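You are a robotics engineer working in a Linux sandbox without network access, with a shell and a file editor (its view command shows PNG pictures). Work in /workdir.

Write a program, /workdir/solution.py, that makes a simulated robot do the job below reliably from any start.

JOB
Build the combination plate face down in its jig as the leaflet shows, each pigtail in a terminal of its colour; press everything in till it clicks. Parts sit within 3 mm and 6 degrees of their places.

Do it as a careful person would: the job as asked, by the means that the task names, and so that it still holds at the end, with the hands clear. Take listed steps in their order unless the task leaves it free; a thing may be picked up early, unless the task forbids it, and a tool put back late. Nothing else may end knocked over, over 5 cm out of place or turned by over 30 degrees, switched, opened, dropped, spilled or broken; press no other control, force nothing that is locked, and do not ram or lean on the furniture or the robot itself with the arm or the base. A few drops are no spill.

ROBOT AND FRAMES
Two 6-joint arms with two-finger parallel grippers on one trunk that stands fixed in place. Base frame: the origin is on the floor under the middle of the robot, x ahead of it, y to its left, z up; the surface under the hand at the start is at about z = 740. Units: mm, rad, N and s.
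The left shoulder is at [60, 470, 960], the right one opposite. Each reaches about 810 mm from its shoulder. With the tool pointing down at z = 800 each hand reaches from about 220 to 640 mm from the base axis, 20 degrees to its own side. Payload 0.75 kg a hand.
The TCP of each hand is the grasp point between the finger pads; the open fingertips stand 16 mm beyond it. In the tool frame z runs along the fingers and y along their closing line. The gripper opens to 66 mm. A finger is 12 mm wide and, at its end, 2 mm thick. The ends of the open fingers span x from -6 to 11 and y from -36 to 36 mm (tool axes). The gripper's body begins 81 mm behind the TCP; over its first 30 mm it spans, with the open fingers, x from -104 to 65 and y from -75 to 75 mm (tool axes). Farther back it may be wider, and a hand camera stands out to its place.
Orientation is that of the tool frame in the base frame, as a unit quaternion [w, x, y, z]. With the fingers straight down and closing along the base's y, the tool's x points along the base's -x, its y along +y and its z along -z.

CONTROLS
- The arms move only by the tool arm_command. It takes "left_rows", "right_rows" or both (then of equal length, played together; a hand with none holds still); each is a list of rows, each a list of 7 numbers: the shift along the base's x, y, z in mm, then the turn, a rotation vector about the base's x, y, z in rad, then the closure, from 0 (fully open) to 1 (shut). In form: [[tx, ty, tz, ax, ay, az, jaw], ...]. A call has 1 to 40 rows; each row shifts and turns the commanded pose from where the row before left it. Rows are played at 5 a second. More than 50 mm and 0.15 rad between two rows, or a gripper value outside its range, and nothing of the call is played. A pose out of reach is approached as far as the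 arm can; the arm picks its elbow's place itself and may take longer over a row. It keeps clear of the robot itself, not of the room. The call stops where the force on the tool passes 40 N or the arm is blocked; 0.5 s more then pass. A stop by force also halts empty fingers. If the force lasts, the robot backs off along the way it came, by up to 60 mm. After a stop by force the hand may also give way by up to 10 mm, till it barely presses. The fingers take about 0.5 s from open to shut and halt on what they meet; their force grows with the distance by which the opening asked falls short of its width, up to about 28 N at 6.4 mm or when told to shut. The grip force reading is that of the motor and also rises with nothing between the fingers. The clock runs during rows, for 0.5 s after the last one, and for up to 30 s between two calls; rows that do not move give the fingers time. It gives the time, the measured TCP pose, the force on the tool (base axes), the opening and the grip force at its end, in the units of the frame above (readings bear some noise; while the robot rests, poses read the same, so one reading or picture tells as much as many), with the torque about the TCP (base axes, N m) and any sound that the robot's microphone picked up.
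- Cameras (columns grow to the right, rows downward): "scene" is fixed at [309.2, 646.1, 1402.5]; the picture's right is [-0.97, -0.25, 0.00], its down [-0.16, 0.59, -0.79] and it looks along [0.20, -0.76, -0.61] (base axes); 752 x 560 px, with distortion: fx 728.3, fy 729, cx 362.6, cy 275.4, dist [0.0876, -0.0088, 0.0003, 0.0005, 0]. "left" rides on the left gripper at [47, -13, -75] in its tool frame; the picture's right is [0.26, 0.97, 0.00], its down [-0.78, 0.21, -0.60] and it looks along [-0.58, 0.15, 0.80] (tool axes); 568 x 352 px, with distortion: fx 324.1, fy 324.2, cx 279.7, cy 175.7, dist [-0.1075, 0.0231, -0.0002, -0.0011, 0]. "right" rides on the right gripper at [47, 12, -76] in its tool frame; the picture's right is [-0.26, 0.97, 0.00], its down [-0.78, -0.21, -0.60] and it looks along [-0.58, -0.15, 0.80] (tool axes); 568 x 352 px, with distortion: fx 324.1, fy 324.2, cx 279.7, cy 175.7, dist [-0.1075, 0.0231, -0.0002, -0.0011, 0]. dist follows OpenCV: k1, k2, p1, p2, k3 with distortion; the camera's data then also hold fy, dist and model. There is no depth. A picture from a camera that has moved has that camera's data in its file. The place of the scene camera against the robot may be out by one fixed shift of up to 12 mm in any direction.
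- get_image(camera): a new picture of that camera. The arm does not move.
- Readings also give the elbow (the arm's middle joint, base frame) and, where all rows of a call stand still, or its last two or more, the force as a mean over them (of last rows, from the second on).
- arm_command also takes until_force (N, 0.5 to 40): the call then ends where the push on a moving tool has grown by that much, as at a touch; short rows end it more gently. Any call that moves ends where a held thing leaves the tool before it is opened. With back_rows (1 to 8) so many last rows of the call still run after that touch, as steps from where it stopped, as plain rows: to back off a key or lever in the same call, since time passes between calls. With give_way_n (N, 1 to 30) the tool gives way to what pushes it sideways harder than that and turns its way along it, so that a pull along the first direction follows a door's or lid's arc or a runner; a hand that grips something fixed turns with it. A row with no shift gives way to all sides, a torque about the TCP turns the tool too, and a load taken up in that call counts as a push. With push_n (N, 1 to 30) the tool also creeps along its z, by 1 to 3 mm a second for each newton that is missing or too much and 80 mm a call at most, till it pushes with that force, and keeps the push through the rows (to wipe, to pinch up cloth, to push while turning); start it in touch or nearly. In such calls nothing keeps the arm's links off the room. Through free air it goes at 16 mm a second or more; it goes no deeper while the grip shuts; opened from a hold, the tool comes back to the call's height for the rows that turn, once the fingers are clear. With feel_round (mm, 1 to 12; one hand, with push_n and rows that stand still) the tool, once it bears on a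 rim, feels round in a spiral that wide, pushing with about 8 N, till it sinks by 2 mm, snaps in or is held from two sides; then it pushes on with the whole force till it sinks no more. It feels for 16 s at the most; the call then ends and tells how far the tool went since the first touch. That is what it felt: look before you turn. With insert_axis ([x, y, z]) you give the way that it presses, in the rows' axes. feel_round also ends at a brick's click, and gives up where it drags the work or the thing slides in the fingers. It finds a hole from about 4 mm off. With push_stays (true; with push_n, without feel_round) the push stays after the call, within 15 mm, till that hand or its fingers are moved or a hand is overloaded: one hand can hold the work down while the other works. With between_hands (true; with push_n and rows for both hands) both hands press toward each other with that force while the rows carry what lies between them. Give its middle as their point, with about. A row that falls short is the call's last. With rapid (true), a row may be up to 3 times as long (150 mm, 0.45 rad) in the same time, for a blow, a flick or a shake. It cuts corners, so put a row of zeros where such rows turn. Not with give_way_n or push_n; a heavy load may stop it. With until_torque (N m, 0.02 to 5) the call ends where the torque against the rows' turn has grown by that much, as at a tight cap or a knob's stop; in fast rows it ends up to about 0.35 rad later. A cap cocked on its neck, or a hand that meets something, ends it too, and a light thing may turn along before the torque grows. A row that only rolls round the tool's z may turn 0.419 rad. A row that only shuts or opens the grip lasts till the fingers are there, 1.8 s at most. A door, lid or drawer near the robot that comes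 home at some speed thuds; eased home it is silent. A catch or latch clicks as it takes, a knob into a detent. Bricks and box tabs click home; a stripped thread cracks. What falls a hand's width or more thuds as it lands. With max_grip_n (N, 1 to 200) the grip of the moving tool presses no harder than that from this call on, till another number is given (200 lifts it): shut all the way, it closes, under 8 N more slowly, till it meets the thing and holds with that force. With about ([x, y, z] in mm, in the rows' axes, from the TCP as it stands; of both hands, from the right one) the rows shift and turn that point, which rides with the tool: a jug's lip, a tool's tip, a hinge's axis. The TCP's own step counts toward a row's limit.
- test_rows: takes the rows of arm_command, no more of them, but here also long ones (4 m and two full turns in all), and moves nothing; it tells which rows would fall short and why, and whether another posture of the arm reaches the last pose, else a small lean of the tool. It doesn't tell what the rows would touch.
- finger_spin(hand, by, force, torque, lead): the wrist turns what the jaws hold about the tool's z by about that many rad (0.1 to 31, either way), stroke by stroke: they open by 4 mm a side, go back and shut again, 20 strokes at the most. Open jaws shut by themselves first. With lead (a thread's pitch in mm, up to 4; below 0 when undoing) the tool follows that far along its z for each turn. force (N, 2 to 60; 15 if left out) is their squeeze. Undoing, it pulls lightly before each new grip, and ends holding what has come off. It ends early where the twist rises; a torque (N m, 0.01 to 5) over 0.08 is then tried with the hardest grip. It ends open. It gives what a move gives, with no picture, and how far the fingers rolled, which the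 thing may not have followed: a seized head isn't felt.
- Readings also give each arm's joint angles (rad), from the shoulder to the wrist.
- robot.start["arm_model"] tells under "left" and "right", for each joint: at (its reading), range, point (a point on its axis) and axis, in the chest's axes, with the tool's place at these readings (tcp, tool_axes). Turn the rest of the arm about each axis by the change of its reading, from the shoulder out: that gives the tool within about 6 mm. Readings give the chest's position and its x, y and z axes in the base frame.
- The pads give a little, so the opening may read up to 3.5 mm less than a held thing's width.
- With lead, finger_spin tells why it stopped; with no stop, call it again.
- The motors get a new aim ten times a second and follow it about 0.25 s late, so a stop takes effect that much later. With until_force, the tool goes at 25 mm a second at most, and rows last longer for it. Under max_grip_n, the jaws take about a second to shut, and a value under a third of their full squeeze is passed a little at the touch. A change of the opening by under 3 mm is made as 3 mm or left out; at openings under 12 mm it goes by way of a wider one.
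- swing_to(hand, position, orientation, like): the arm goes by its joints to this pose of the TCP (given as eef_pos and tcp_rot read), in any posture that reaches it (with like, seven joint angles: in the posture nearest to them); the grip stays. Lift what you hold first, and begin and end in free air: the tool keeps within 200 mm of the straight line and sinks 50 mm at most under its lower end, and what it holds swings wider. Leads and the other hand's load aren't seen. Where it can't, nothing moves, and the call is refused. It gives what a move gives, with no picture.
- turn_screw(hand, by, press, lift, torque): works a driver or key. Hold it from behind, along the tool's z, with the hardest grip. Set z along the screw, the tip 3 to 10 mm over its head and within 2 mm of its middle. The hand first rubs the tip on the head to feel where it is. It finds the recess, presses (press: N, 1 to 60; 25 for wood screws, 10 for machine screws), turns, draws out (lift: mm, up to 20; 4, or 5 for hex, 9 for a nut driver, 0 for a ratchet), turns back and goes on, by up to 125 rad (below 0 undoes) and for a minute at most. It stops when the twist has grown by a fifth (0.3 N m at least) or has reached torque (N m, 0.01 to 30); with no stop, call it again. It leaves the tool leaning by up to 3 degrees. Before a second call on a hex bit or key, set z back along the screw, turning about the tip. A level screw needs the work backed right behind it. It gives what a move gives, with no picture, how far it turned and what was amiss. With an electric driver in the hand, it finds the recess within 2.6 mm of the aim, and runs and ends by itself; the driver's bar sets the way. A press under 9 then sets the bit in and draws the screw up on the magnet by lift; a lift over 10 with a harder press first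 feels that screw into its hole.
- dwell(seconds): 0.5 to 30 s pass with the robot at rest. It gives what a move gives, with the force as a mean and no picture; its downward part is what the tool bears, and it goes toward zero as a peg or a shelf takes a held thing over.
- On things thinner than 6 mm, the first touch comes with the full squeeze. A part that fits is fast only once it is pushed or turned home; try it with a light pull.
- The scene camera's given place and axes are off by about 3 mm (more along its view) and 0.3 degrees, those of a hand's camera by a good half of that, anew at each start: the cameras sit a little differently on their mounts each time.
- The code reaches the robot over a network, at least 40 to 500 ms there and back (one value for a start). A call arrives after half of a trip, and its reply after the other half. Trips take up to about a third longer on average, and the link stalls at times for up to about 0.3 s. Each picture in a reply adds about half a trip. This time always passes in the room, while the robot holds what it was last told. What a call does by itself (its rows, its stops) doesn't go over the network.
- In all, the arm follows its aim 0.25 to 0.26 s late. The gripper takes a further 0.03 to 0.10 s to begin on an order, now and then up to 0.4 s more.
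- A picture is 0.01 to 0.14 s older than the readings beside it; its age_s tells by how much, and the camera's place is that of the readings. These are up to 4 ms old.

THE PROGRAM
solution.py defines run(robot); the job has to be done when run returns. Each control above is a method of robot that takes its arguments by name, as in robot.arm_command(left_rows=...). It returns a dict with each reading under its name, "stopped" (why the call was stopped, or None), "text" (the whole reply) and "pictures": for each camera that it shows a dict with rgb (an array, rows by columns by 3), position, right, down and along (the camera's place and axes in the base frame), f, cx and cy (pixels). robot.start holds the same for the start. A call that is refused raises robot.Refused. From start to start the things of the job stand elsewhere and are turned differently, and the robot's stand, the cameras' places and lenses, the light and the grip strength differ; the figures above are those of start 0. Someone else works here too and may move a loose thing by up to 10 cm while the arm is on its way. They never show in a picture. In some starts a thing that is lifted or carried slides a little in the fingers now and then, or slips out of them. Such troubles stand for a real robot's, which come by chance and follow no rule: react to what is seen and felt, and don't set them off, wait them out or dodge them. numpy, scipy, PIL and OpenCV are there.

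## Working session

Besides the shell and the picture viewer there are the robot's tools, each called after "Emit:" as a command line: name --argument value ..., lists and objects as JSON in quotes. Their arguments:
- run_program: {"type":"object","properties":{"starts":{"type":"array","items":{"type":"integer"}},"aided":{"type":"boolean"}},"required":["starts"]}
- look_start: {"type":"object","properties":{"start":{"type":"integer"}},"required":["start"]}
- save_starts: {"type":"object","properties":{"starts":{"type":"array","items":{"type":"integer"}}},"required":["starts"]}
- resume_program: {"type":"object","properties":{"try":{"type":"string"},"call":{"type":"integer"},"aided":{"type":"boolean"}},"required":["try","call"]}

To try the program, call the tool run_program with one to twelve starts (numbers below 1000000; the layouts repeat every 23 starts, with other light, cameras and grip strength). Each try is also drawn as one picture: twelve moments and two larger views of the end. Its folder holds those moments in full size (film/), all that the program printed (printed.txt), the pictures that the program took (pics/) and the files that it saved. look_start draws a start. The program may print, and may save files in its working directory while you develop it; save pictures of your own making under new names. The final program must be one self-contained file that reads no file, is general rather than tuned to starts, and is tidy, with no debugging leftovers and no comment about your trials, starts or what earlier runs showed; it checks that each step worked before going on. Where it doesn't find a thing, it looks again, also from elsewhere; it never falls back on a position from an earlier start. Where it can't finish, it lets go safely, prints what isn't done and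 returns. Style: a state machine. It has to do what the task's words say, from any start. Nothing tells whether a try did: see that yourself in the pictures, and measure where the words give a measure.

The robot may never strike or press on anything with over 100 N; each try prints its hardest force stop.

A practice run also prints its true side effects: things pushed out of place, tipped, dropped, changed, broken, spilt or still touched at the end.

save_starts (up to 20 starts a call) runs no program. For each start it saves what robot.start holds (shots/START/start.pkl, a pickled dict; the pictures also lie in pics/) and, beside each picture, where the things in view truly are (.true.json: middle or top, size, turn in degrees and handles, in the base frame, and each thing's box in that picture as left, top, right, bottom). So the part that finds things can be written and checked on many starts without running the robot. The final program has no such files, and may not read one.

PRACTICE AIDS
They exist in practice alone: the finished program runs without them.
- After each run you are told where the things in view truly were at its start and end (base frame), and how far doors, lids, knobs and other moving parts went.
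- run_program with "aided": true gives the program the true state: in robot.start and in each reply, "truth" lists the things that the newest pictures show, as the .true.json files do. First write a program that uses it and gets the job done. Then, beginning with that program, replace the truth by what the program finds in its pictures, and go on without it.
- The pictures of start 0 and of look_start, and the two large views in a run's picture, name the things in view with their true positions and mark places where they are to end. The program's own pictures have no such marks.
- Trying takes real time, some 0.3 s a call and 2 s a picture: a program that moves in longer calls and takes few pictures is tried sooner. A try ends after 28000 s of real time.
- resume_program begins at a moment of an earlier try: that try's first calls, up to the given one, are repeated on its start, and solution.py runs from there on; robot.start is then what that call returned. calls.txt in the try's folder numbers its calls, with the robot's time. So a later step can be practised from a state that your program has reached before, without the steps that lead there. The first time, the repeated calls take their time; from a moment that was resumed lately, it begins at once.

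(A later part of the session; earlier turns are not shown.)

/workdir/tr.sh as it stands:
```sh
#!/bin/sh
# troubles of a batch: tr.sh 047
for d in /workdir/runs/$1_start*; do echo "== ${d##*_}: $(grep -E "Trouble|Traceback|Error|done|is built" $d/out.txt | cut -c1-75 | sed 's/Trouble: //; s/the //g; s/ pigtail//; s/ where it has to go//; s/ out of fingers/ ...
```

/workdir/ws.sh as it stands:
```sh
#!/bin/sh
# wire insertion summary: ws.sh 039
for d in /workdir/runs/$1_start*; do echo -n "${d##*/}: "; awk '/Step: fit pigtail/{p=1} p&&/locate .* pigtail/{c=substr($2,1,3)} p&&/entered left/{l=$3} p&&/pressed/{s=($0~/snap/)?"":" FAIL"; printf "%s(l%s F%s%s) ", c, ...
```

Emit:
run_program --starts '[23,24,25,26,28,30,32,33,34,35]' --aided true

```text
start 23: the program ran to its end; ended at 1905 s after 1144 calls; force stops 0; side effects: none; picture: runs/049_start23/film.png
truly, at the start (base frame, mm): white face plate middle [313.0, -52.0, 744.0], turned 64.0 degrees; black module frame middle [558.0, 167.0, 761.0], turned -129.0 degrees; white socket module middle [311.0, -208.0, 751.0], turned 84.0 degrees; cream switch module middle [624.0, -107.0, 751.0], turned 88.0 degrees; grey bell push module middle [628.0, -34.0, 751.0], turned 68.0 degrees; blue pigtail middle [548.0, -168.0, 788.0], turned -90.0 degrees; green pigtail middle [549.0, -200.0, 788.0], turned -90.0 degrees; red pigtail middle [511.0, -167.0, 788.0], turned -90.0 degrees; black pigtail middle [548.0, -232.0, 788.0], turned -90.0 degrees; brown pigtail middle [511.0, -199.0, 788.0], turned -90.0 degrees; yellow pigtail middle [547.0, -264.0, 788.0], turned -90.0 degrees; white pigtail middle [512.0, -232.0, 788.0], turned -90.0 degrees; third blue terminal lever middle [443.0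, -364.0, 776.0], turned to 60.0 degrees (shut 0.0, open 60.0); third orange terminal lever middle [460.0, -356.0, 776.0], turned to 60.0 degrees (shut 0.0, open 60.0); second blue terminal lever middle [451.0, -382.0, 776.0], turned to 60.0 degrees (shut 0.0, open 60.0); second orange terminal lever middle [469.0, -374.0, 776.0], turned to 60.0 degrees (shut 0.0, open 60.0)
truly, at the end (base frame, mm): white face plate middle [491.0, -30.0, 762.0], turned -90.0 degrees; black module frame middle [491.0, -30.0, 768.0], turned -90.0 degrees; white socket module middle [491.0, -6.0, 775.0], turned -90.0 degrees; cream switch module middle [491.0, -30.0, 775.0], turned -90.0 degrees; grey bell push module middle [491.0, -54.0, 775.0], turned -90.0 degrees; blue pigtail middle [504.0, -6.0, 819.0], turned -134.0 degrees; green pigtail middle [491.0, -6.0, 819.0], turned -65.0 degrees; red pigtail middle [478.0, -6.0, 819.0], turned -88.0 degrees; black pigtail middle [501.0, -30.0, 819.0], turned 99.0 degrees; brown pigtail middle [481.0, -30.0, 819.0], turned -121.0 degrees; yellow pigtail middle [501.0, -54.0, 819.0], turned -53.0 degrees; white pigtail middle [481.0, -54.0, 819.0], turned -39.0 degrees; second blue terminal lever middle [451.0, -382.0, 776.0], turned to 60.0 degrees (shut 0.0, open 60.0); third blue terminal lever middle [443.0, -364.0, 776.0], turned to 60.0 degrees (shut 0.0, open 60.0); first blue terminal lever middle [460.0, -400.0, 776.0], turned to 60.0 degrees (shut 0.0, open 60.0); second orange terminal lever middle [469.0, -374.0, 776.0], turned to 60.0 degrees (shut 0.0, open 60.0)
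truly, parts that move: third blue terminal lever turns from 0 (shut) to 60 (open) degrees: 60 at the start, 60 to 60 on the way, 60 at the end; third orange terminal lever turns from 0 (shut) to 60 (open) degrees: 60 at the start, 60 to 60 on the way, 60 at the end; second blue terminal lever turns from 0 (shut) to 60 (open) degrees: 60 at the start, 60 to 60 on the way, 60 at the end; second orange terminal lever turns from 0 (shut) to 60 (open) degrees: 60 at the start, 60 to 60 on the way, 60 at the end; first blue terminal lever turns from 0 (shut) to 60 (open) degrees: 60 at the start, 60 to 60 on the way, 60 at the end; first orange terminal lever turns from 0 (shut) to 60 (open) degrees: 60 at the start, 60 to 60 on the way, 60 at the end

start 24: the program ran to its end; ended at 3057 s after 1543 calls; force stops 0; side effects: none; picture: runs/049_start24/film.png
truly, at the start (base frame, mm): white face plate middle [375.0, -47.0, 744.0], turned 73.0 degrees; black module frame middle [533.0, 211.0, 760.0], turned 37.0 degrees; white socket module middle [653.0, -69.0, 751.0], turned 132.0 degrees; cream switch module middle [491.0, -237.0, 751.0], turned 121.0 degrees; grey bell push module middle [657.0, -263.0, 751.0], turned -56.0 degrees; blue pigtail middle [598.0, -168.0, 788.0], turned -90.0 degrees; green pigtail middle [599.0, -200.0, 788.0], turned -90.0 degrees; red pigtail middle [561.0, -167.0, 788.0], turned -90.0 degrees; black pigtail middle [598.0, -232.0, 788.0], turned -90.0 degrees; brown pigtail middle [561.0, -199.0, 788.0], turned -90.0 degrees; yellow pigtail middle [597.0, -264.0, 788.0], turned -90.0 degrees; white pigtail middle [562.0, -232.0, 788.0], turned -90.0 degrees; third blue terminal lever middle [493.0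, -364.0, 776.0], turned to 60.0 degrees (shut 0.0, open 60.0); third orange terminal lever middle [510.0, -356.0, 776.0], turned to 60.0 degrees (shut 0.0, open 60.0); second blue terminal lever middle [501.0, -382.0, 776.0], turned to 60.0 degrees (shut 0.0, open 60.0); second orange terminal lever middle [519.0, -374.0, 776.0], turned to 60.0 degrees (shut 0.0, open 60.0)
truly, at the end (base frame, mm): white face plate middle [541.0, -29.0, 762.0], turned 90.0 degrees; black module frame middle [541.0, -29.0, 768.0], turned -90.0 degrees; white socket module middle [541.0, -5.0, 775.0], turned -90.0 degrees; cream switch module middle [541.0, -29.0, 775.0], turned -91.0 degrees; grey bell push module middle [541.0, -53.0, 775.0], turned -90.0 degrees; blue pigtail middle [554.0, -5.0, 819.0], turned -60.0 degrees; green pigtail middle [541.0, -5.0, 819.0], turned -56.0 degrees; red pigtail middle [528.0, -5.0, 819.0], turned -48.0 degrees; black pigtail middle [551.0, -29.0, 819.0], turned -24.0 degrees; brown pigtail middle [531.0, -29.0, 819.0], turned -138.0 degrees; yellow pigtail middle [551.0, -53.0, 819.0], turned -69.0 degrees; white pigtail middle [531.0, -53.0, 819.0], turned -34.0 degrees; third blue terminal lever middle [493.0, -364.0, 776.0], turned to 60.0 degrees (shut 0.0, open 60.0); second blue terminal lever middle [501.0, -382.0, 776.0], turned to 60.0 degrees (shut 0.0, open 60.0); first blue terminal lever middle [510.0, -400.0, 776.0], turned to 60.0 degrees (shut 0.0, open 60.0); third orange terminal lever middle [510.0, -356.0, 776.0], turned to 60.0 degrees (shut 0.0, open 60.0)
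truly, parts that move: third blue terminal lever turns from 0 (shut) to 60 (open) degrees: 60 at the start, 60 to 60 on the way, 60 at the end; third orange terminal lever turns from 0 (shut) to 60 (open) degrees: 60 at the start, 60 to 60 on the way, 60 at the end; second blue terminal lever turns from 0 (shut) to 60 (open) degrees: 60 at the start, 60 to 60 on the way, 60 at the end; second orange terminal lever turns from 0 (shut) to 60 (open) degrees: 60 at the start, 60 to 60 on the way, 60 at the end; first blue terminal lever turns from 0 (shut) to 60 (open) degrees: 60 at the start, 60 to 60 on the way, 60 at the end; first orange terminal lever turns from 0 (shut) to 60 (open) degrees: 60 at the start, 60 to 60 on the way, 60 at the end

start 25: the program ran to its end; ended at 1967 s after 1166 calls; force stops 0; side effects: none; picture: runs/049_start25/film.png
truly, at the start (base frame, mm): white face plate middle [343.0, 12.0, 744.0], turned 82.0 degrees; black module frame middle [545.0, 78.0, 760.0], turned -39.0 degrees; white socket module middle [426.0, -121.0, 751.0], turned -149.0 degrees; cream switch module middle [658.0, -197.0, 751.0], turned -46.0 degrees; grey bell push module middle [437.0, -270.0, 751.0], turned 99.0 degrees; blue pigtail middle [598.0, -218.0, 788.0], turned -90.0 degrees; green pigtail middle [599.0, -250.0, 788.0], turned -90.0 degrees; red pigtail middle [561.0, -217.0, 788.0], turned -90.0 degrees; black pigtail middle [598.0, -282.0, 788.0], turned -90.0 degrees; brown pigtail middle [561.0, -249.0, 788.0], turned -90.0 degrees; yellow pigtail middle [597.0, -314.0, 788.0], turned -90.0 degrees; white pigtail middle [562.0, -282.0, 788.0], turned -90.0 degrees; third blue terminal lever middle [493.0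, -414.0, 776.0], turned to 60.0 degrees (shut 0.0, open 60.0); third orange terminal lever middle [510.0, -406.0, 776.0], turned to 60.0 degrees (shut 0.0, open 60.0); second blue terminal lever middle [501.0, -432.0, 776.0], turned to 60.0 degrees (shut 0.0, open 60.0); second orange terminal lever middle [519.0, -424.0, 776.0], turned to 60.0 degrees (shut 0.0, open 60.0)
truly, at the end (base frame, mm): white face plate middle [541.0, -79.0, 762.0], turned 90.0 degrees; black module frame middle [541.0, -79.0, 768.0], turned -90.0 degrees; white socket module middle [541.0, -55.0, 775.0], turned -90.0 degrees; cream switch module middle [541.0, -79.0, 775.0], turned -90.0 degrees; grey bell push module middle [541.0, -103.0, 775.0], turned -90.0 degrees; blue pigtail middle [554.0, -55.0, 819.0], turned -27.0 degrees; green pigtail middle [541.0, -55.0, 819.0], turned -75.0 degrees; red pigtail middle [528.0, -55.0, 819.0], turned -88.0 degrees; black pigtail middle [551.0, -79.0, 819.0], turned -26.0 degrees; brown pigtail middle [531.0, -80.0, 819.0], turned -122.0 degrees; yellow pigtail middle [551.0, -104.0, 819.0], turned 11.0 degrees; white pigtail middle [531.0, -104.0, 819.0], turned -23.0 degrees; third blue terminal lever middle [493.0, -414.0, 776.0], turned to 60.0 degrees (shut 0.0, open 60.0); second blue terminal lever middle [501.0, -432.0, 776.0], turned to 60.0 degrees (shut 0.0, open 60.0); first blue terminal lever middle [510.0, -450.0, 776.0], turned to 60.0 degrees (shut 0.0, open 60.0); third orange terminal lever middle [510.0, -406.0, 776.0], turned to 60.0 degrees (shut 0.0, open 60.0)
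truly, parts that move: third blue terminal lever turns from 0 (shut) to 60 (open) degrees: 60 at the start, 60 to 60 on the way, 60 at the end; third orange terminal lever turns from 0 (shut) to 60 (open) degrees: 60 at the start, 60 to 60 on the way, 60 at the end; second blue terminal lever turns from 0 (shut) to 60 (open) degrees: 60 at the start, 60 to 60 on the way, 60 at the end; second orange terminal lever turns from 0 (shut) to 60 (open) degrees: 60 at the start, 60 to 60 on the way, 60 at the end; first blue terminal lever turns from 0 (shut) to 60 (open) degrees: 60 at the start, 60 to 60 on the way, 60 at the end; first orange terminal lever turns from 0 (shut) to 60 (open) degrees: 60 at the start, 60 to 60 on the way, 60 at the end

start 26: the program ran to its end; ended at 1522 s after 702 calls; force stops 0; side effects: none; picture: runs/049_start26/film.png
truly, at the start (base frame, mm): white face plate middle [357.0, 42.0, 753.0], turned 12.0 degrees; black module frame middle [530.0, 46.0, 759.0], turned -7.0 degrees; white socket module middle [425.0, -310.0, 751.0], turned 9.0 degrees; cream switch module middle [407.0, -222.0, 751.0], turned 76.0 degrees; grey bell push module middle [620.0, -69.0, 751.0], turned 71.0 degrees; blue pigtail middle [548.0, -218.0, 788.0], turned -90.0 degrees; green pigtail middle [549.0, -250.0, 788.0], turned -90.0 degrees; red pigtail middle [511.0, -217.0, 788.0], turned -90.0 degrees; black pigtail middle [548.0, -282.0, 788.0], turned -90.0 degrees; brown pigtail middle [511.0, -249.0, 788.0], turned -90.0 degrees; yellow pigtail middle [547.0, -314.0, 788.0], turned -90.0 degrees; white pigtail middle [512.0, -282.0, 788.0], turned -90.0 degrees; third blue terminal lever middle [443.0, -414.0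, 776.0], turned to 60.0 degrees (shut 0.0, open 60.0); third orange terminal lever middle [460.0, -406.0, 776.0], turned to 60.0 degrees (shut 0.0, open 60.0); second blue terminal lever middle [451.0, -432.0, 776.0], turned to 60.0 degrees (shut 0.0, open 60.0); second orange terminal lever middle [469.0, -424.0, 776.0], turned to 60.0 degrees (shut 0.0, open 60.0)
truly, at the end (base frame, mm): white face plate middle [490.0, -80.0, 762.0], turned -90.0 degrees; black module frame middle [490.0, -80.0, 768.0], turned -90.0 degrees; white socket module middle [490.0, -56.0, 776.0], turned -90.0 degrees; cream switch module middle [490.0, -80.0, 775.0], turned -90.0 degrees; grey bell push module middle [341.0, -78.0, 751.0], turned 120.0 degrees; blue pigtail middle [548.0, -218.0, 788.0], turned -90.0 degrees; green pigtail middle [549.0, -250.0, 788.0], turned -90.0 degrees; red pigtail middle [511.0, -217.0, 788.0], turned -90.0 degrees; black pigtail middle [548.0, -282.0, 788.0], turned -90.0 degrees; brown pigtail middle [511.0, -249.0, 788.0], turned -90.0 degrees; yellow pigtail middle [547.0, -314.0, 788.0], turned -90.0 degrees; white pigtail middle [512.0, -282.0, 788.0], turned -90.0 degrees; third blue terminal lever middle [443.0, -414.0, 776.0], turned to 60.0 degrees (shut 0.0, open 60.0); second blue terminal lever middle [451.0, -432.0, 776.0], turned to 60.0 degrees (shut 0.0, open 60.0); first blue terminal lever middle [460.0, -450.0, 776.0], turned to 60.0 degrees (shut 0.0, open 60.0); third orange terminal lever middle [460.0, -406.0, 776.0], turned to 60.0 degrees (shut 0.0, open 60.0)
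truly, parts that move: third blue terminal lever turns from 0 (shut) to 60 (open) degrees: 60 at the start, 60 to 60 on the way, 60 at the end; third orange terminal lever turns from 0 (shut) to 60 (open) degrees: 60 at the start, 60 to 60 on the way, 60 at the end; second blue terminal lever turns from 0 (shut) to 60 (open) degrees: 60 at the start, 60 to 60 on the way, 60 at the end; second orange terminal lever turns from 0 (shut) to 60 (open) degrees: 60 at the start, 60 to 60 on the way, 60 at the end; first blue terminal lever turns from 0 (shut) to 60 (open) degrees: 60 at the start, 60 to 60 on the way, 60 at the end; first orange terminal lever turns from 0 (shut) to 60 (open) degrees: 60 at the start, 60 to 60 on the way, 60 at the end

start 28: the program ran to its end; ended at 2923 s after 1526 calls; force stops 0; side effects: none; picture: runs/049_start28/film.png
truly, at the start (base frame, mm): white face plate middle [342.0, 27.0, 744.0], turned 35.0 degrees; black module frame middle [589.0, 249.0, 755.0], turned -94.0 degrees; white socket module middle [649.0, -211.0, 751.0], turned -51.0 degrees; cream switch module middle [382.0, -145.0, 751.0], turned -99.0 degrees; grey bell push module middle [650.0, -64.0, 751.0], turned -47.0 degrees; blue pigtail middle [598.0, -168.0, 788.0], turned -90.0 degrees; green pigtail middle [599.0, -200.0, 788.0], turned -90.0 degrees; red pigtail middle [561.0, -167.0, 788.0], turned -90.0 degrees; black pigtail middle [598.0, -232.0, 788.0], turned -90.0 degrees; brown pigtail middle [561.0, -199.0, 788.0], turned -90.0 degrees; yellow pigtail middle [597.0, -264.0, 788.0], turned -90.0 degrees; white pigtail middle [562.0, -232.0, 788.0], turned -90.0 degrees; third blue terminal lever middle [493.0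, -364.0, 776.0], turned to 60.0 degrees (shut 0.0, open 60.0); third orange terminal lever middle [510.0, -356.0, 776.0], turned to 60.0 degrees (shut 0.0, open 60.0); second blue terminal lever middle [501.0, -382.0, 776.0], turned to 60.0 degrees (shut 0.0, open 60.0); second orange terminal lever middle [519.0, -374.0, 776.0], turned to 60.0 degrees (shut 0.0, open 60.0)
truly, at the end (base frame, mm): white face plate middle [541.0, -30.0, 762.0], turned 90.0 degrees; black module frame middle [541.0, -30.0, 768.0], turned -90.0 degrees; white socket module middle [541.0, -6.0, 775.0], turned -90.0 degrees; cream switch module middle [541.0, -30.0, 775.0], turned -90.0 degrees; grey bell push module middle [541.0, -54.0, 775.0], turned -90.0 degrees; blue pigtail middle [554.0, -6.0, 819.0], turned -56.0 degrees; green pigtail middle [541.0, -6.0, 819.0], turned -70.0 degrees; red pigtail middle [528.0, -6.0, 819.0], turned -69.0 degrees; black pigtail middle [551.0, -30.0, 819.0], turned -51.0 degrees; brown pigtail middle [531.0, -30.0, 819.0], turned -132.0 degrees; yellow pigtail middle [551.0, -54.0, 819.0], turned -61.0 degrees; white pigtail middle [531.0, -54.0, 819.0], turned -37.0 degrees; third blue terminal lever middle [493.0, -364.0, 776.0], turned to 60.0 degrees (shut 0.0, open 60.0); second blue terminal lever middle [501.0, -382.0, 776.0], turned to 60.0 degrees (shut 0.0, open 60.0); first blue terminal lever middle [510.0, -400.0, 776.0], turned to 60.0 degrees (shut 0.0, open 60.0); third orange terminal lever middle [510.0, -356.0, 776.0], turned to 60.0 degrees (shut 0.0, open 60.0)
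truly, parts that move: third blue terminal lever turns from 0 (shut) to 60 (open) degrees: 60 at the start, 60 to 60 on the way, 60 at the end; third orange terminal lever turns from 0 (shut) to 60 (open) degrees: 60 at the start, 60 to 60 on the way, 60 at the end; second blue terminal lever turns from 0 (shut) to 60 (open) degrees: 60 at the start, 60 to 60 on the way, 60 at the end; second orange terminal lever turns from 0 (shut) to 60 (open) degrees: 60 at the start, 60 to 60 on the way, 60 at the end; first blue terminal lever turns from 0 (shut) to 60 (open) degrees: 60 at the start, 60 to 60 on the way, 60 at the end; first orange terminal lever turns from 0 (shut) to 60 (open) degrees: 60 at the start, 60 to 60 on the way, 60 at the end

start 30: the program ran to its end; ended at 1979 s after 1185 calls; force stops 0; side effects: none; picture: runs/049_start30/film.png
truly, at the start (base frame, mm): white face plate middle [465.0, 159.0, 753.0], turned 35.0 degrees; black module frame middle [658.0, 129.0, 756.0], turned 108.0 degrees; white socket module middle [412.0, -183.0, 751.0], turned -142.0 degrees; cream switch module middle [515.0, -206.0, 757.0], turned 97.0 degrees; grey bell push module middle [389.0, 2.0, 751.0], turned -21.0 degrees; blue pigtail middle [598.0, -218.0, 788.0], turned -90.0 degrees; green pigtail middle [599.0, -250.0, 788.0], turned -90.0 degrees; red pigtail middle [561.0, -217.0, 788.0], turned -90.0 degrees; black pigtail middle [598.0, -282.0, 788.0], turned -90.0 degrees; brown pigtail middle [561.0, -249.0, 788.0], turned -90.0 degrees; yellow pigtail middle [597.0, -314.0, 788.0], turned -90.0 degrees; white pigtail middle [562.0, -282.0, 788.0], turned -90.0 degrees; third blue terminal lever middle [493.0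, -414.0, 776.0], turned to 60.0 degrees (shut 0.0, open 60.0); third orange terminal lever middle [510.0, -406.0, 776.0], turned to 60.0 degrees (shut 0.0, open 60.0); second orange terminal lever middle [519.0, -424.0, 776.0], turned to 60.0 degrees (shut 0.0, open 60.0); lever-terminal switch middle [510.0, -428.0, 754.0], turned -65.0 degrees
truly, at the end (base frame, mm): white face plate middle [540.0, -79.0, 762.0], turned 90.0 degrees; black module frame middle [540.0, -79.0, 768.0], turned -90.0 degrees; white socket module middle [540.0, -55.0, 775.0], turned -90.0 degrees; cream switch module middle [540.0, -79.0, 775.0], turned -90.0 degrees; grey bell push module middle [540.0, -103.0, 775.0], turned -90.0 degrees; blue pigtail middle [553.0, -55.0, 819.0], turned -37.0 degrees; green pigtail middle [540.0, -55.0, 819.0], turned -49.0 degrees; red pigtail middle [527.0, -55.0, 819.0], turned -82.0 degrees; black pigtail middle [550.0, -79.0, 819.0], turned -24.0 degrees; brown pigtail middle [530.0, -80.0, 819.0], turned -111.0 degrees; yellow pigtail middle [550.0, -103.0, 819.0], turned 13.0 degrees; white pigtail middle [530.0, -103.0, 819.0], turned -26.0 degrees; third blue terminal lever middle [493.0, -414.0, 776.0], turned to 60.0 degrees (shut 0.0, open 60.0); second blue terminal lever middle [501.0, -432.0, 776.0], turned to 60.0 degrees (shut 0.0, open 60.0); first blue terminal lever middle [510.0, -450.0, 776.0], turned to 60.0 degrees (shut 0.0, open 60.0); third orange terminal lever middle [510.0, -406.0, 776.0], turned to 60.0 degrees (shut 0.0, open 60.0)
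truly, parts that move: third blue terminal lever turns from 0 (shut) to 60 (open) degrees: 60 at the start, 60 to 60 on the way, 60 at the end; third orange terminal lever turns from 0 (shut) to 60 (open) degrees: 60 at the start, 60 to 60 on the way, 60 at the end; second orange terminal lever turns from 0 (shut) to 60 (open) degrees: 60 at the start, 60 to 60 on the way, 60 at the end; first orange terminal lever turns from 0 (shut) to 60 (open) degrees: 60 at the start, 60 to 60 on the way, 60 at the end; second blue terminal lever turns from 0 (shut) to 60 (open) degrees: 60 at the start, 60 to 60 on the way, 60 at the end; first blue terminal lever turns from 0 (shut) to 60 (open) degrees: 60 at the start, 60 to 60 on the way, 60 at the end

start 32: the program ran to its end; ended at 2045 s after 1160 calls; force stops 0; side effects: none; picture: runs/049_start32/film.png
truly, at the start (base frame, mm): white face plate middle [378.0, 196.0, 753.0], turned 158.0 degrees; black module frame middle [597.0, 317.0, 759.0], turned -46.0 degrees; white socket module middle [348.0, -57.0, 751.0], turned -10.0 degrees; cream switch module middle [324.0, 72.0, 751.0], turned -81.0 degrees; grey bell push module middle [397.0, 95.0, 751.0], turned -48.0 degrees; blue pigtail middle [548.0, -68.0, 788.0], turned -90.0 degrees; green pigtail middle [549.0, -100.0, 788.0], turned -90.0 degrees; red pigtail middle [511.0, -67.0, 788.0], turned -90.0 degrees; black pigtail middle [548.0, -132.0, 788.0], turned -90.0 degrees; brown pigtail middle [511.0, -99.0, 788.0], turned -90.0 degrees; yellow pigtail middle [547.0, -164.0, 788.0], turned -90.0 degrees; white pigtail middle [512.0, -132.0, 788.0], turned -90.0 degrees; third blue terminal lever middle [443.0, -264.0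, 776.0], turned to 60.0 degrees (shut 0.0, open 60.0); third orange terminal lever middle [460.0, -256.0, 776.0], turned to 60.0 degrees (shut 0.0, open 60.0); second blue terminal lever middle [451.0, -282.0, 776.0], turned to 60.0 degrees (shut 0.0, open 60.0); second orange terminal lever middle [469.0, -274.0, 776.0], turned to 60.0 degrees (shut 0.0, open 60.0)
truly, at the end (base frame, mm): white face plate middle [491.0, 70.0, 762.0], turned 90.0 degrees; black module frame middle [491.0, 70.0, 768.0], turned -90.0 degrees; white socket module middle [491.0, 94.0, 775.0], turned -90.0 degrees; cream switch module middle [491.0, 70.0, 775.0], turned -90.0 degrees; grey bell push module middle [491.0, 46.0, 775.0], turned -90.0 degrees; blue pigtail middle [504.0, 94.0, 819.0], turned 8.0 degrees; green pigtail middle [491.0, 94.0, 819.0], turned -48.0 degrees; red pigtail middle [478.0, 94.0, 819.0], turned -42.0 degrees; black pigtail middle [501.0, 70.0, 819.0], turned -48.0 degrees; brown pigtail middle [481.0, 70.0, 819.0], turned -51.0 degrees; yellow pigtail middle [501.0, 46.0, 819.0], turned -115.0 degrees; white pigtail middle [481.0, 46.0, 819.0], turned -43.0 degrees; third orange terminal lever middle [460.0, -256.0, 776.0], turned to 60.0 degrees (shut 0.0, open 60.0); lever-terminal switch middle [460.0, -278.0, 754.0], turned -65.0 degrees; blue bridge lead middle [408.0, -640.0, 765.0], turned -90.0 degrees; white bridge lead middle [452.0, -640.0, 765.0], turned -90.0 degrees
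truly, parts that move: third blue terminal lever turns from 0 (shut) to 60 (open) degrees: 60 at the start, 60 to 60 on the way, 60 at the end; third orange terminal lever turns from 0 (shut) to 60 (open) degrees: 60 at the start, 60 to 60 on the way, 60 at the end; second blue terminal lever turns from 0 (shut) to 60 (open) degrees: 60 at the start, 60 to 60 on the way, 60 at the end; second orange terminal lever turns from 0 (shut) to 60 (open) degrees: 60 at the start, 60 to 60 on the way, 60 at the end; first orange terminal lever turns from 0 (shut) to 60 (open) degrees: 60 at the start, 60 to 60 on the way, 60 at the end; first blue terminal lever turns from 0 (shut) to 60 (open) degrees: 60 at the start, 60 to 60 on the way, 60 at the end

start 33: the program ran to its end; ended at 1985 s after 1127 calls; force stops 0; side effects: none; picture: runs/049_start33/film.png
truly, at the start (base frame, mm): white face plate middle [406.0, 103.0, 753.0], turned -18.0 degrees; black module frame middle [582.0, 25.0, 760.0], turned -54.0 degrees; white socket module middle [626.0, -256.0, 751.0], turned 131.0 degrees; cream switch module middle [343.0, -157.0, 751.0], turned -147.0 degrees; grey bell push module middle [343.0, -39.0, 751.0], turned 137.0 degrees; blue pigtail middle [548.0, -268.0, 788.0], turned -90.0 degrees; green pigtail middle [549.0, -300.0, 788.0], turned -90.0 degrees; red pigtail middle [511.0, -267.0, 788.0], turned -90.0 degrees; black pigtail middle [548.0, -332.0, 788.0], turned -90.0 degrees; brown pigtail middle [511.0, -299.0, 788.0], turned -90.0 degrees; yellow pigtail middle [547.0, -364.0, 788.0], turned -90.0 degrees; white pigtail middle [512.0, -332.0, 788.0], turned -90.0 degrees; third orange terminal lever middle [460.0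, -456.0, 776.0], turned to 60.0 degrees (shut 0.0, open 60.0); lever-terminal switch middle [460.0, -478.0, 754.0], turned -65.0 degrees
truly, at the end (base frame, mm): white face plate middle [491.0, -130.0, 762.0], turned 90.0 degrees; black module frame middle [491.0, -130.0, 768.0], turned -90.0 degrees; white socket module middle [491.0, -106.0, 775.0], turned -90.0 degrees; cream switch module middle [491.0, -130.0, 775.0], turned -90.0 degrees; grey bell push module middle [491.0, -154.0, 775.0], turned -90.0 degrees; blue pigtail middle [504.0, -106.0, 819.0], turned 172.0 degrees; green pigtail middle [491.0, -106.0, 819.0], turned -58.0 degrees; red pigtail middle [478.0, -106.0, 819.0], turned 41.0 degrees; black pigtail middle [501.0, -130.0, 819.0], turned 135.0 degrees; brown pigtail middle [481.0, -130.0, 819.0], turned -88.0 degrees; yellow pigtail middle [501.0, -154.0, 819.0], turned 178.0 degrees; white pigtail middle [481.0, -154.0, 819.0], turned -109.0 degrees; third blue terminal lever middle [443.0, -464.0, 776.0], turned to 60.0 degrees (shut 0.0, open 60.0); second blue terminal lever middle [451.0, -482.0, 776.0], turned to 60.0 degrees (shut 0.0, open 60.0); third orange terminal lever middle [460.0, -456.0, 776.0], turned to 60.0 degrees (shut 0.0, open 60.0); second orange terminal lever middle [469.0, -474.0, 776.0], turned to 60.0 degrees (shut 0.0, open 60.0)
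truly, parts that move: third orange terminal lever turns from 0 (shut) to 60 (open) degrees: 60 at the start, 60 to 60 on the way, 60 at the end; third blue terminal lever turns from 0 (shut) to 60 (open) degrees: 60 at the start, 60 to 60 on the way, 60 at the end; second orange terminal lever turns from 0 (shut) to 60 (open) degrees: 60 at the start, 60 to 60 on the way, 60 at the end; second blue terminal lever turns from 0 (shut) to 60 (open) degrees: 60 at the start, 60 to 60 on the way, 60 at the end; first blue terminal lever turns from 0 (shut) to 60 (open) degrees: 60 at the start, 60 to 60 on the way, 60 at the end; first orange terminal lever turns from 0 (shut) to 60 (open) degrees: 60 at the start, 60 to 60 on the way, 60 at the end

start 34: the program ran to its end; ended at 2464 s after 1294 calls; force stops 0; side effects: none; picture: runs/049_start34/film.png
truly, at the start (base frame, mm): white face plate middle [501.0, 119.0, 755.0], turned 37.0 degrees; black module frame middle [665.0, -255.0, 748.0], turned 78.0 degrees; white socket module middle [422.0, -183.0, 751.0], turned -139.0 degrees; cream switch module middle [429.0, -55.0, 751.0], turned -7.0 degrees; grey bell push module middle [348.0, -13.0, 751.0], turned -178.0 degrees; blue pigtail middle [598.0, -268.0, 788.0], turned -90.0 degrees; green pigtail middle [599.0, -300.0, 788.0], turned -90.0 degrees; red pigtail middle [561.0, -267.0, 788.0], turned -90.0 degrees; black pigtail middle [598.0, -332.0, 788.0], turned -90.0 degrees; brown pigtail middle [561.0, -299.0, 788.0], turned -90.0 degrees; yellow pigtail middle [597.0, -364.0, 788.0], turned -90.0 degrees; white pigtail middle [562.0, -332.0, 788.0], turned -90.0 degrees; third orange terminal lever middle [510.0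, -456.0, 776.0], turned to 60.0 degrees (shut 0.0, open 60.0); third blue terminal lever middle [493.0, -464.0, 776.0], turned to 60.0 degrees (shut 0.0, open 60.0); second orange terminal lever middle [519.0, -474.0, 776.0], turned to 60.0 degrees (shut 0.0, open 60.0); second blue terminal lever middle [501.0, -482.0, 776.0], turned to 60.0 degrees (shut 0.0, open 60.0)
truly, at the end (base frame, mm): white face plate middle [540.0, -130.0, 762.0], turned 90.0 degrees; black module frame middle [540.0, -130.0, 768.0], turned -90.0 degrees; white socket module middle [540.0, -106.0, 775.0], turned -90.0 degrees; cream switch module middle [540.0, -130.0, 775.0], turned -90.0 degrees; grey bell push module middle [540.0, -154.0, 775.0], turned -90.0 degrees; blue pigtail middle [553.0, -106.0, 819.0], turned 21.0 degrees; green pigtail middle [540.0, -106.0, 819.0], turned -57.0 degrees; red pigtail middle [527.0, -106.0, 819.0], turned -76.0 degrees; black pigtail middle [550.0, -130.0, 819.0], turned 117.0 degrees; brown pigtail middle [530.0, -130.0, 819.0], turned -134.0 degrees; yellow pigtail middle [550.0, -154.0, 819.0], turned 169.0 degrees; white pigtail middle [530.0, -154.0, 819.0], turned -28.0 degrees; third blue terminal lever middle [493.0, -464.0, 776.0], turned to 60.0 degrees (shut 0.0, open 60.0); second blue terminal lever middle [501.0, -482.0, 776.0], turned to 60.0 degrees (shut 0.0, open 60.0); third orange terminal lever middle [510.0, -456.0, 776.0], turned to 60.0 degrees (shut 0.0, open 60.0); first blue terminal lever middle [510.0, -500.0, 776.0], turned to 60.0 degrees (shut 0.0, open 60.0)
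truly, parts that move: third orange terminal lever turns from 0 (shut) to 60 (open) degrees: 60 at the start, 60 to 60 on the way, 60 at the end; third blue terminal lever turns from 0 (shut) to 60 (open) degrees: 60 at the start, 60 to 60 on the way, 60 at the end; second orange terminal lever turns from 0 (shut) to 60 (open) degrees: 60 at the start, 60 to 60 on the way, 60 at the end; second blue terminal lever turns from 0 (shut) to 60 (open) degrees: 60 at the start, 60 to 60 on the way, 60 at the end; first blue terminal lever turns from 0 (shut) to 60 (open) degrees: 60 at the start, 60 to 60 on the way, 60 at the end; first orange terminal lever turns from 0 (shut) to 60 (open) degrees: 60 at the start, 60 to 60 on the way, 60 at the end

start 35: the program ran to its end; ended at 2618 s after 1308 calls; force stops 0; side effects: none; picture: runs/049_start35/film.png
truly, at the start (base frame, mm): white face plate middle [440.0, 130.0, 753.0], turned 148.0 degrees; black module frame middle [588.0, 222.0, 758.0], turned 92.0 degrees; white socket module middle [621.0, -343.0, 751.0], turned -126.0 degrees; cream switch module middle [684.0, -186.0, 751.0], turned -76.0 degrees; grey bell push module middle [311.0, -253.0, 751.0], turned -59.0 degrees; blue pigtail middle [598.0, -168.0, 788.0], turned -90.0 degrees; green pigtail middle [599.0, -200.0, 788.0], turned -90.0 degrees; red pigtail middle [561.0, -167.0, 788.0], turned -90.0 degrees; black pigtail middle [598.0, -232.0, 788.0], turned -90.0 degrees; brown pigtail middle [561.0, -199.0, 788.0], turned -90.0 degrees; yellow pigtail middle [597.0, -264.0, 788.0], turned -90.0 degrees; white pigtail middle [562.0, -232.0, 788.0], turned -90.0 degrees; blue bridge lead middle [458.0, -740.0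, 765.0], turned -90.0 degrees; white bridge lead middle [502.0, -740.0, 765.0], turned -90.0 degrees
truly, at the end (base frame, mm): white face plate middle [540.0, -30.0, 762.0], turned -90.0 degrees; black module frame middle [540.0, -30.0, 768.0], turned -90.0 degrees; white socket module middle [540.0, -6.0, 775.0], turned -89.0 degrees; cream switch module middle [540.0, -30.0, 775.0], turned -91.0 degrees; grey bell push module middle [540.0, -54.0, 775.0], turned -90.0 degrees; blue pigtail middle [553.0, -6.0, 819.0], turned -59.0 degrees; green pigtail middle [540.0, -6.0, 819.0], turned -70.0 degrees; red pigtail middle [527.0, -7.0, 819.0], turned -47.0 degrees; black pigtail middle [550.0, -31.0, 819.0], turned -44.0 degrees; brown pigtail middle [530.0, -30.0, 819.0], turned -82.0 degrees; yellow pigtail middle [550.0, -55.0, 819.0], turned -70.0 degrees; white pigtail middle [530.0, -55.0, 819.0], turned -40.0 degrees; third blue terminal lever middle [493.0, -364.0, 776.0], turned to 60.0 degrees (shut 0.0, open 60.0); second blue terminal lever middle [501.0, -382.0, 776.0], turned to 60.0 degrees (shut 0.0, open 60.0); first blue terminal lever middle [510.0, -400.0, 776.0], turned to 60.0 degrees (shut 0.0, open 60.0); third orange terminal lever middle [510.0, -356.0, 776.0], turned to 60.0 degrees (shut 0.0, open 60.0)
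truly, parts that move: third orange terminal lever turns from 0 (shut) to 60 (open) degrees: 60 at the start, 60 to 60 on the way, 60 at the end; third blue terminal lever turns from 0 (shut) to 60 (open) degrees: 60 at the start, 60 to 60 on the way, 60 at the end; second orange terminal lever turns from 0 (shut) to 60 (open) degrees: 60 at the start, 60 to 60 on the way, 60 at the end; second blue terminal lever turns from 0 (shut) to 60 (open) degrees: 60 at the start, 60 to 60 on the way, 60 at the end; first blue terminal lever turns from 0 (shut) to 60 (open) degrees: 60 at the start, 60 to 60 on the way, 60 at the end; first orange terminal lever turns from 0 (shut) to 60 (open) degrees: 60 at the start, 60 to 60 on the way, 60 at the end
```

```bash
cd /workdir && rm -rf src_049 && cp -r src src_049 && ./tr.sh 049 | cut -c1-400; ./ws.sh 049 | cut -c1-200; grep -c TRUTH runs/049*/out.txt | tr '\n' ' '
```

```text
== start23: [1144] The plate is built.;
== start24: [1543] The plate is built.;
== start25: [1166] The plate is built.;
== start26: [151] frame slipped;[201] there is no place to look from;[512] fingers missed socket;[663] no hand can take module;[671] no hand can take module;[678] no hand can take module;[685] no hand can take module;[692] no hand can take module;[699] no hand can take module;[702] Not done: bell push, blue, green pigtail, red pigtail, black ;
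== start28: [78] a frame was not found;[155] a frame was not found;[1526] The plate is built.;
== start30: [1185] The plate is built.;
== start32: [398] fingers missed switch;[831] black slipped;[1160] The plate is built.;
== start33: [294] module is no longer there;[1127] The plate is built.;
== start34: [1294] The plate is built.;
== start35: [1308] The plate is built.;
049_start23: blu(l2.4 F13) gre(l3.6 F10) red(l3.1 F13) bla(l8.4 F10) bro(l4.1 F13) yel(l12.3 F13) whi(l4.0 F10) 
049_start24: blu(l3.6 F13) gre(l12.6 F7 FAIL) gre(l2.0 F13) red(l2.4 F15) bla(l1.2 F13) bro(l3.7 F15) yel(l4.0 F13) whi(l10.9 F7 FAIL) whi(l3.8 F10) 
049_start25: blu(l2.9 F13) gre(l4.0 F13) red(l4.3 F13) bla(l1.8 F15) bro(l3.3 F13) yel(l3.1 F15) whi(l3.2 F15) 
049_start26: 
049_start28: blu(l3.5 F10) gre(l4.1 F10) red(l3.4 F15) bla(l2.6 F13) bro(l3.8 F13) yel(l2.5 F13) whi(l2.3 F10) 
049_start30: blu(l3.8 F13) gre(l3.7 F15) red(l3.7 F15) bla(l4.5 F15) bro(l4.3 F13) yel(l4.7 F13) whi(l3.6 F13) 
049_start32: blu(l3.0 F15) gre(l3.1 F15) red(l3.1 F15) bla(l3.0 F10) bro(l3.0 F15) yel(l11.2 F10) whi(l4.5 F13) 
049_start33: blu(l3.6 F13) gre(l4.2 F15) red(l4.1 F13) bla(l4.6 F13) bro(l2.1 F13) yel(l2.3 F15) whi(l4.2 F13) 
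049_start34: blu(l3.7 F13) gre(l3.7 F13) red(l3.5 F10) bla(l3.5 F17) bro(l4.2 F15) yel(l4.5 F13) whi(l1.0 F15) 
049_start35: blu(l2.3 F13) gre(l4.7 F13) red(l3.1 F13) bla(l3.0 F13) bro(l4.5 F10) yel(l3.1 F13) whi(l2.4 F13) 
runs/049_start23/out.txt:2 runs/049_start24/out.txt:3 runs/049_start25/out.txt:1 runs/049_start26/out.txt:0 runs/049_start28/out.txt:5 runs/049_start30/out.txt:4 runs/049_start32/out.txt:4 runs/049_start33/out.txt:3 runs/049_start34/out.txt:0 runs/049_start35/out.txt:3 
```

```bash
cd /workdir && tail -42 runs/049_start26/out.txt | cut -c1-130
```

```text
[549] Step: fit module
  locate switch 0.81 n644 [339.6 -75.4 757.7] moved [-0.2 0.0 0.2 | -0.0 -0.0 0.1]
  rings switch 0.05, next switch 0.43
  locate plate 0.76 n779 [490.9 -76.4 763. ] moved [1.0 0.2 1.2 | 0.1 0.2 0.0]
  sits plate [0.6 -0.1 1.3 | 0.1 0.2 -0.1]
  sits switch [-151.0 1.1 -18.8 | -0.0 -0.0 29.1]
  move right cost 0.1 width 40 own 0.0 lean [5, 5] True [491. -77. 760.]
  hover 0.77 n327 [-0.4 -0.0 0.1 | -0.1 0.2 0.0]
  take miss 0.1 left -0.8 [-0.5 -1.2 -0.9 | -0.4 0.1 -0.2]
    width 39.4 of 40
  held 0.70 n386 [-1.0 1.5 0.2 | 0.2 0.3 -0.5] dist 269 face 0.73
  held 0.72 n365 [0.4 -0.2 0.4 | 0.0 -0.1 -0.1] dist 278 face 0.72
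  enter miss 0.5 [0.5 0.2 18.9 | 0.1 0.1 -0.2]
  entered left 10.0 [-0.1 0.1 10.0 | -0.1 0.4 -0.2] 5.2
      (597 arm_command:  / snap)
  pressed 22 Fz 19 [10.   4.4  3.1  1.9 -1.8] ['snap']
[601] Step: fit module
  locate module 0.52 n458 [621.2 -64.4 751.6] moved [0.1 0.4 0.5 | -0.0 0.1 -0.2]
  move right cost 11.4 width 45 own 0.3 lean [50, 50] False [348. -91. 751.]
  hover 0.51 n221 [-0.6 -0.0 0.1 | 1.0 -0.4 -0.3]
  take miss 0.8 left 0.7 [0.7 1.1 0.8 | -0.5 -0.2 -1.2]
    width 43.9 of 45
  set down left 1.2
  locate module 0.44 n484 [340.7 -76.  751.6] moved [0.1 -1.1 -0.2 | -0.1 0.4 1.2]
  locate module 0.59 n100 [512.5 -56.2 748.1] moved [16.3 20.0 -13.2 | -0.9 1.3 57.7]
[663] Trouble: no hand can take the module where it has to go
[664] Step: fit module
  locate module 0.79 n74 [512.9 -55.5 747. ] moved [0.4 1.0 -1.1 | 0.0 0.0 1.0]
[671] Trouble: no hand can take the module where it has to go
[672] Step: fit module
  locate module 0.77 n39 [512.3 -53.6 744.4] moved [-0.6 1.9 -2.6 | -0.0 0.0 -0.1]
[678] Trouble: no hand can take the module where it has to go
[679] Step: fit module
  locate module 0.77 n75 [513.  -53.8 746.4] moved [0.7 -0.1 2.0 | -0.0 0.0 0.1]
[685] Trouble: no hand can take the module where it has to go
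[686] Step: fit module
  locate module 0.83 n71 [511.6 -53.5 747.7] moved [-1.5 0.2 0.2 | -0.2 3.8 -0.3]
[692] Trouble: no hand can take the module where it has to go
[693] Step: fit module
  locate module 0.84 n38 [511.8 -52.7 746.2] moved [0.3 0.4 -1.1 | 4.5 -1.6 -1.3]
[699] Trouble: no hand can take the module where it has to go
[702] Not done: bell push, blue pigtail, green pigtail, red pigtail, black pigtail, brown pigtail, yellow pigtail, white pigtail
```

```bash
cd /workdir && sed -n 1,135p src/55_find.py | grep -v "^$"; cat src/32_colours.py | grep -v "^$" | sed -n 1,34p
```

```text
# ---------------------------------------------------------------------------
# Finding things in pictures.
# ---------------------------------------------------------------------------
UNKNOWN_TOP = TABLE_Z + 95
STAND_SLOPE, STAND_TOP = 1.9, TABLE_Z + 290
# The tone of each terminal's ring against its module, and of each pigtail against the table.
RING_TONES = {'blue': (-0.2, -0.72, 0.18), 'green': (-0.48, -0.74, -0.2), 'red': (-1.0, 0.9, 0.18),
              'black': (-1.15, 0.0, 0.02), 'brown': (-0.84, 0.36, -0.2),
              'yellow': (0.17, 0.1, -0.85), 'white': (0.24, 0.06, 0.0)}
WIRE_TONES = {'blue': (-0.38, -0.9, 0.44), 'green': (-0.7, -0.42, -0.35), 'red': (-1.35, 1.38, 0.12),
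              'black': (-1.62, 0.33, -0.4), 'brown': (-1.15, 0.65, -0.7),
              'yellow': (-0.1, 0.26, -1.5), 'white': (0.06, 0.16, -0.02)}
def variations(T, yaws, tilt=0):
    """Poses round T: turned by each of the yaws, and tilted to four sides (degrees)."""
    tilts = [(0, 0)] + ([(tilt, 0), (-tilt, 0), (0, tilt), (0, -tilt)] if tilt else [])
    return [nudged(T, np.r_[0, 0, 0, a, b, yaw] * DEG) for yaw in yaws for a, b in tilts]
def evidence(views, surface, z):
    """A map of how far the views agree that this surface lies at a level, from -1 to 1."""
    votes, count = np.zeros((2,) + GRID.shape[:2], np.float32)
    for view in views:
        share, seen = from_above(view, surfaces(view)[..., surface], z)
        votes += (2 * share - 1) * seen
        count += seen
    return votes / np.maximum(count, 1)
def spot_jig(views):
    """Likely poses of the jig, best first, from views whose cameras are only roughly placed."""
    fits = []
    for view in views:
        wood = evidence([view], WOOD, JIG_TOP)
        for _, T in best_places(wood, [(74, 97, -0.6), (60, 83, 1)], np.arange(-90, 90, 6) * DEG, 3, 80):
            guesses = variations(shifted(T, (JIG_TOP - TABLE_Z) * UP), (-4, 0, 4))
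            fits += search_shape([view], JIG, guesses, spread(10, 2, 8, 4), 16, kept=2)[:1]
    fits.sort(key=lambda fit: (0.35 - fit.support) * math.sqrt(fit.count))
    return [pose([*fit.T[:2, 3], JIG_TOP], rot_z(heading(fit.T[:3, 0]))) for fit in fits if fit.support > 0.4]
def jig_in(view, guess):
    """The jig's fit in a close view from a hand, or None."""
    if len(Edges(view, JIG, guess)) < 150:
        return None
    for guesses, reach in (([guess], 7), (variations(guess, (-6, -3, 0, 3, 6), 4), 32)):
        fit = search_shape([view], JIG, guesses, spread(6, 2), reach)[0]
        fit = fit_shape([view], JIG, fit.T, spread(10, 5), reaches=(2, 1.5, 1.5, 1.5))
        if fit.support > 0.66:
            break
    return fit if fit.support > 0.55 and fit.count > 150 else None
def clearest(views, point, count):
    """The views that show the surroundings of a point best."""
    def merit(view):
        local = apply(inverse(view.T), circle(point, 30, 12))
        return (view.is_free(view.pixels(local)) & (local[:, 2] > 20)).mean() ** 2 / np.linalg.norm(local[0])
    return [view for view in sorted(views, key=merit, reverse=True)[:count] if merit(view) > 0]
def spot_block(views):
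    wood, fits = evidence(views, WOOD, BLOCK_TOP - 4), []
    for _, T in best_places(wood, [(48, 76, -0.6), (34, 62, 1)], np.arange(-90, 90, 6) * DEG, 5, 70):
        guesses = variations(shifted(T, (BLOCK_TOP - TABLE_Z) * UP), (-4, 0, 4))
        fits += search_shape(clearest(views, T[:3, 3], 4), BLOCK, guesses, spread(6, 0.5, 1, 4), 10, kept=2)[:1]
    return max(fits, key=lambda fit: fit.support).T
def lying_poses(kind, T):
    """Ways in which a part may lie on a surface, at this place and heading, level or propped on something."""
    if kind is MODULE:
        return [U @ rest for U in variations(T, range(0, 180, 15)) for rest in kind.rests]
    return [U @ kind.rests[0] for U in variations(T, (-6, 0, 6)) + variations(shifted(T, 9 * UP), (-6, 0, 6), 10)]
def colour_match(views, kind, T, surface):
    """How well a part at this pose fills a patch of its colour, and no more than that: from -1 to 1."""
    sums = np.zeros((2, 2))
    for view in views:
        inside = view.silhouette(kind.shape.bulk, T)
        around = cv2.dilate(inside, disc(9)) - cv2.dilate(inside, disc(3))
        share = surfaces(view)[..., surface]
        sums += [((share * mask * view.free).sum(), (mask * view.free).sum()) for mask in (inside, around)]
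    inside, around = sums[:, 0] / np.maximum(sums[:, 1], 1)
    return inside - around
def spot_parts(views, kind, others, terrain):
    """Poses of a kind of part at the places where its colour and outline show, best first."""
    surface, layers, count = {PLATE: (PALE, [(50, 70, -0.5), (38, 57, 1), (22, 35, -0.5)], 2),
                              FRAME: (DARK, [(47, 67, -0.7), (35, 55, 1), (22, 34, 0)], 2),
                              MODULE: (PALE, [(36, 40, -0.7), (15, 21, 1)], 7)}[kind]
    found = []
    for score, T in best_places(evidence(views, surface, TABLE_Z + 13), layers, np.arange(0, 180, 10) * DEG, count):
        if score > 0.4:
            near, raised = clearest(views, T[:3, 3], 4), -terrain.gap(T[:3, 3], 0)
            guesses = lying_poses(kind, T) + (lying_poses(kind, shifted(T, raised * UP)) if 8 < raised < 40 else [])
            fit = search_shape(near, kind.shape, guesses, spread(8, 8), 10, nearby(others, T[:3, 3]))[0]
            found.append((fit.support + colour_match(near, kind, fit.T, surface), fit.T))
            note('    spot %.2f %.2f %.2f' % (score, fit.support, found[-1][0]), apply(fit.T, kind.centre).round(), round(tilt_of(fit.T) / DEG), level=2)
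    return [T for merit, T in sorted(found, key=lambda entry: -entry[0]) if merit > 0.9]
def tone_at(views, points, reference, others=()):
    """The usual tone at these points, against a reference tone for each view."""
    values = [np.zeros((0, 3))]
    for view, tone in zip(views, reference):
        uv = view.project(points)
        seen = view.is_free(uv)
        for shape, T in others:
            seen &= ~shape.hides(apply(inverse(T), view.T[:3, 3]), apply(inverse(T), points))
        values.append((sample(view.tones(0.4), uv) - tone)[seen])
    values = np.vstack(values)
    return np.median(values, 0) if len(values) else np.full(3, 9.0)
def read_module(views, T):
    """The name of the module that stands upright at T, and its pose as the leaflet has it; None if in doubt."""
    corners = apply(T, [(x, y, MODULE_HEIGHT) for x in (-18, -16, 16, 18) for y in (-8.5, -7.5, 7.5, 8.5)])
    body = [tone_at([view], corners, [0]) for view in views]
    readings = []
    for (name, terminals), U in itertools.product(TERMINALS.items(), (T, T @ HALF_TURN)):
        misses = [tone_at(views, apply(U, circle((x, 0, MODULE_HEIGHT), 4.6)), body) - RING_TONES[colour]
                  for colour, x in terminals.items()]
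        readings.append((np.linalg.norm(misses * np.array([0.5, 1, 1]), axis=1).mean(), name, U))
    best, second = sorted(readings, key=lambda reading: reading[0])[:2]
    note('  rings', best[1], '%.2f, next %s %.2f' % (best[0], second[1], second[0]))
    return best[1:] if best[0] < min(0.45, second[0] - 0.15) else None
# ---------------------------------------------------------------------------
# Colours, and maps of the table made from them.
# ---------------------------------------------------------------------------
CELL = 2
MAP_ORIGIN = np.array([100, -700])
MAP_SIZE = (860, 1400)
GRID = np.moveaxis(np.mgrid[:MAP_SIZE[0]:CELL, :MAP_SIZE[1]:CELL], 0, -1) + MAP_ORIGIN
WORK_AREA = (np.abs(GRID[..., 0] - 470) < 260) & (np.abs(GRID[..., 1]) < 500)
TABLE, WOOD, DARK, PALE = range(4)
def from_above(view, image, z, region=np.s_[:, :]):
    """An image of this view laid on the map at a level, and where the view sees that level."""
    cells = GRID[region]
    local = apply(inverse(view.T), np.concatenate([cells, np.full(cells.shape[:2] + (1,), z)], -1))
    uv = view.pixels(local)
    return sample(image, uv), view.is_free(uv) & (local[..., 2] > 0.5 * np.linalg.norm(local, axis=-1))
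def table_tone(view):
    """The tone of the table in this view: that of its commonest greenish hue."""
    values, seen = from_above(view, view.tones(), TABLE_Z)
    values = values[seen & WORK_AREA & (values[..., 1] < 0) & (values[..., 0] > 3.6)]
    if len(values) < 100:
        return np.array([5.0, -0.15, -0.07])
    centre = np.median(values, 0)
    for _ in range(5):
        near = np.linalg.norm(values[:, 1:] - centre[1:], axis=1)
        centre = np.median(values[near <= np.percentile(near, 40)], 0)
    return centre
def surfaces(view):
    """For each pixel, how much it looks like the table, wood, something dark or something pale."""
    light, red, blue = np.moveaxis(view.tones() - table_tone(view), -1, 0)
    dark = light < -0.85
    wood = (red > 0.25) & (red - blue > 0.55) & (red < 1.2) & (light > -1.6)
    table = (np.hypot(red, blue) < 0.09) & ~dark & (light < 0.45)
    return np.stack([table, wood, dark & ~wood, ~(table | wood | dark)], -1).astype(np.float32)
def disc(radius):
```

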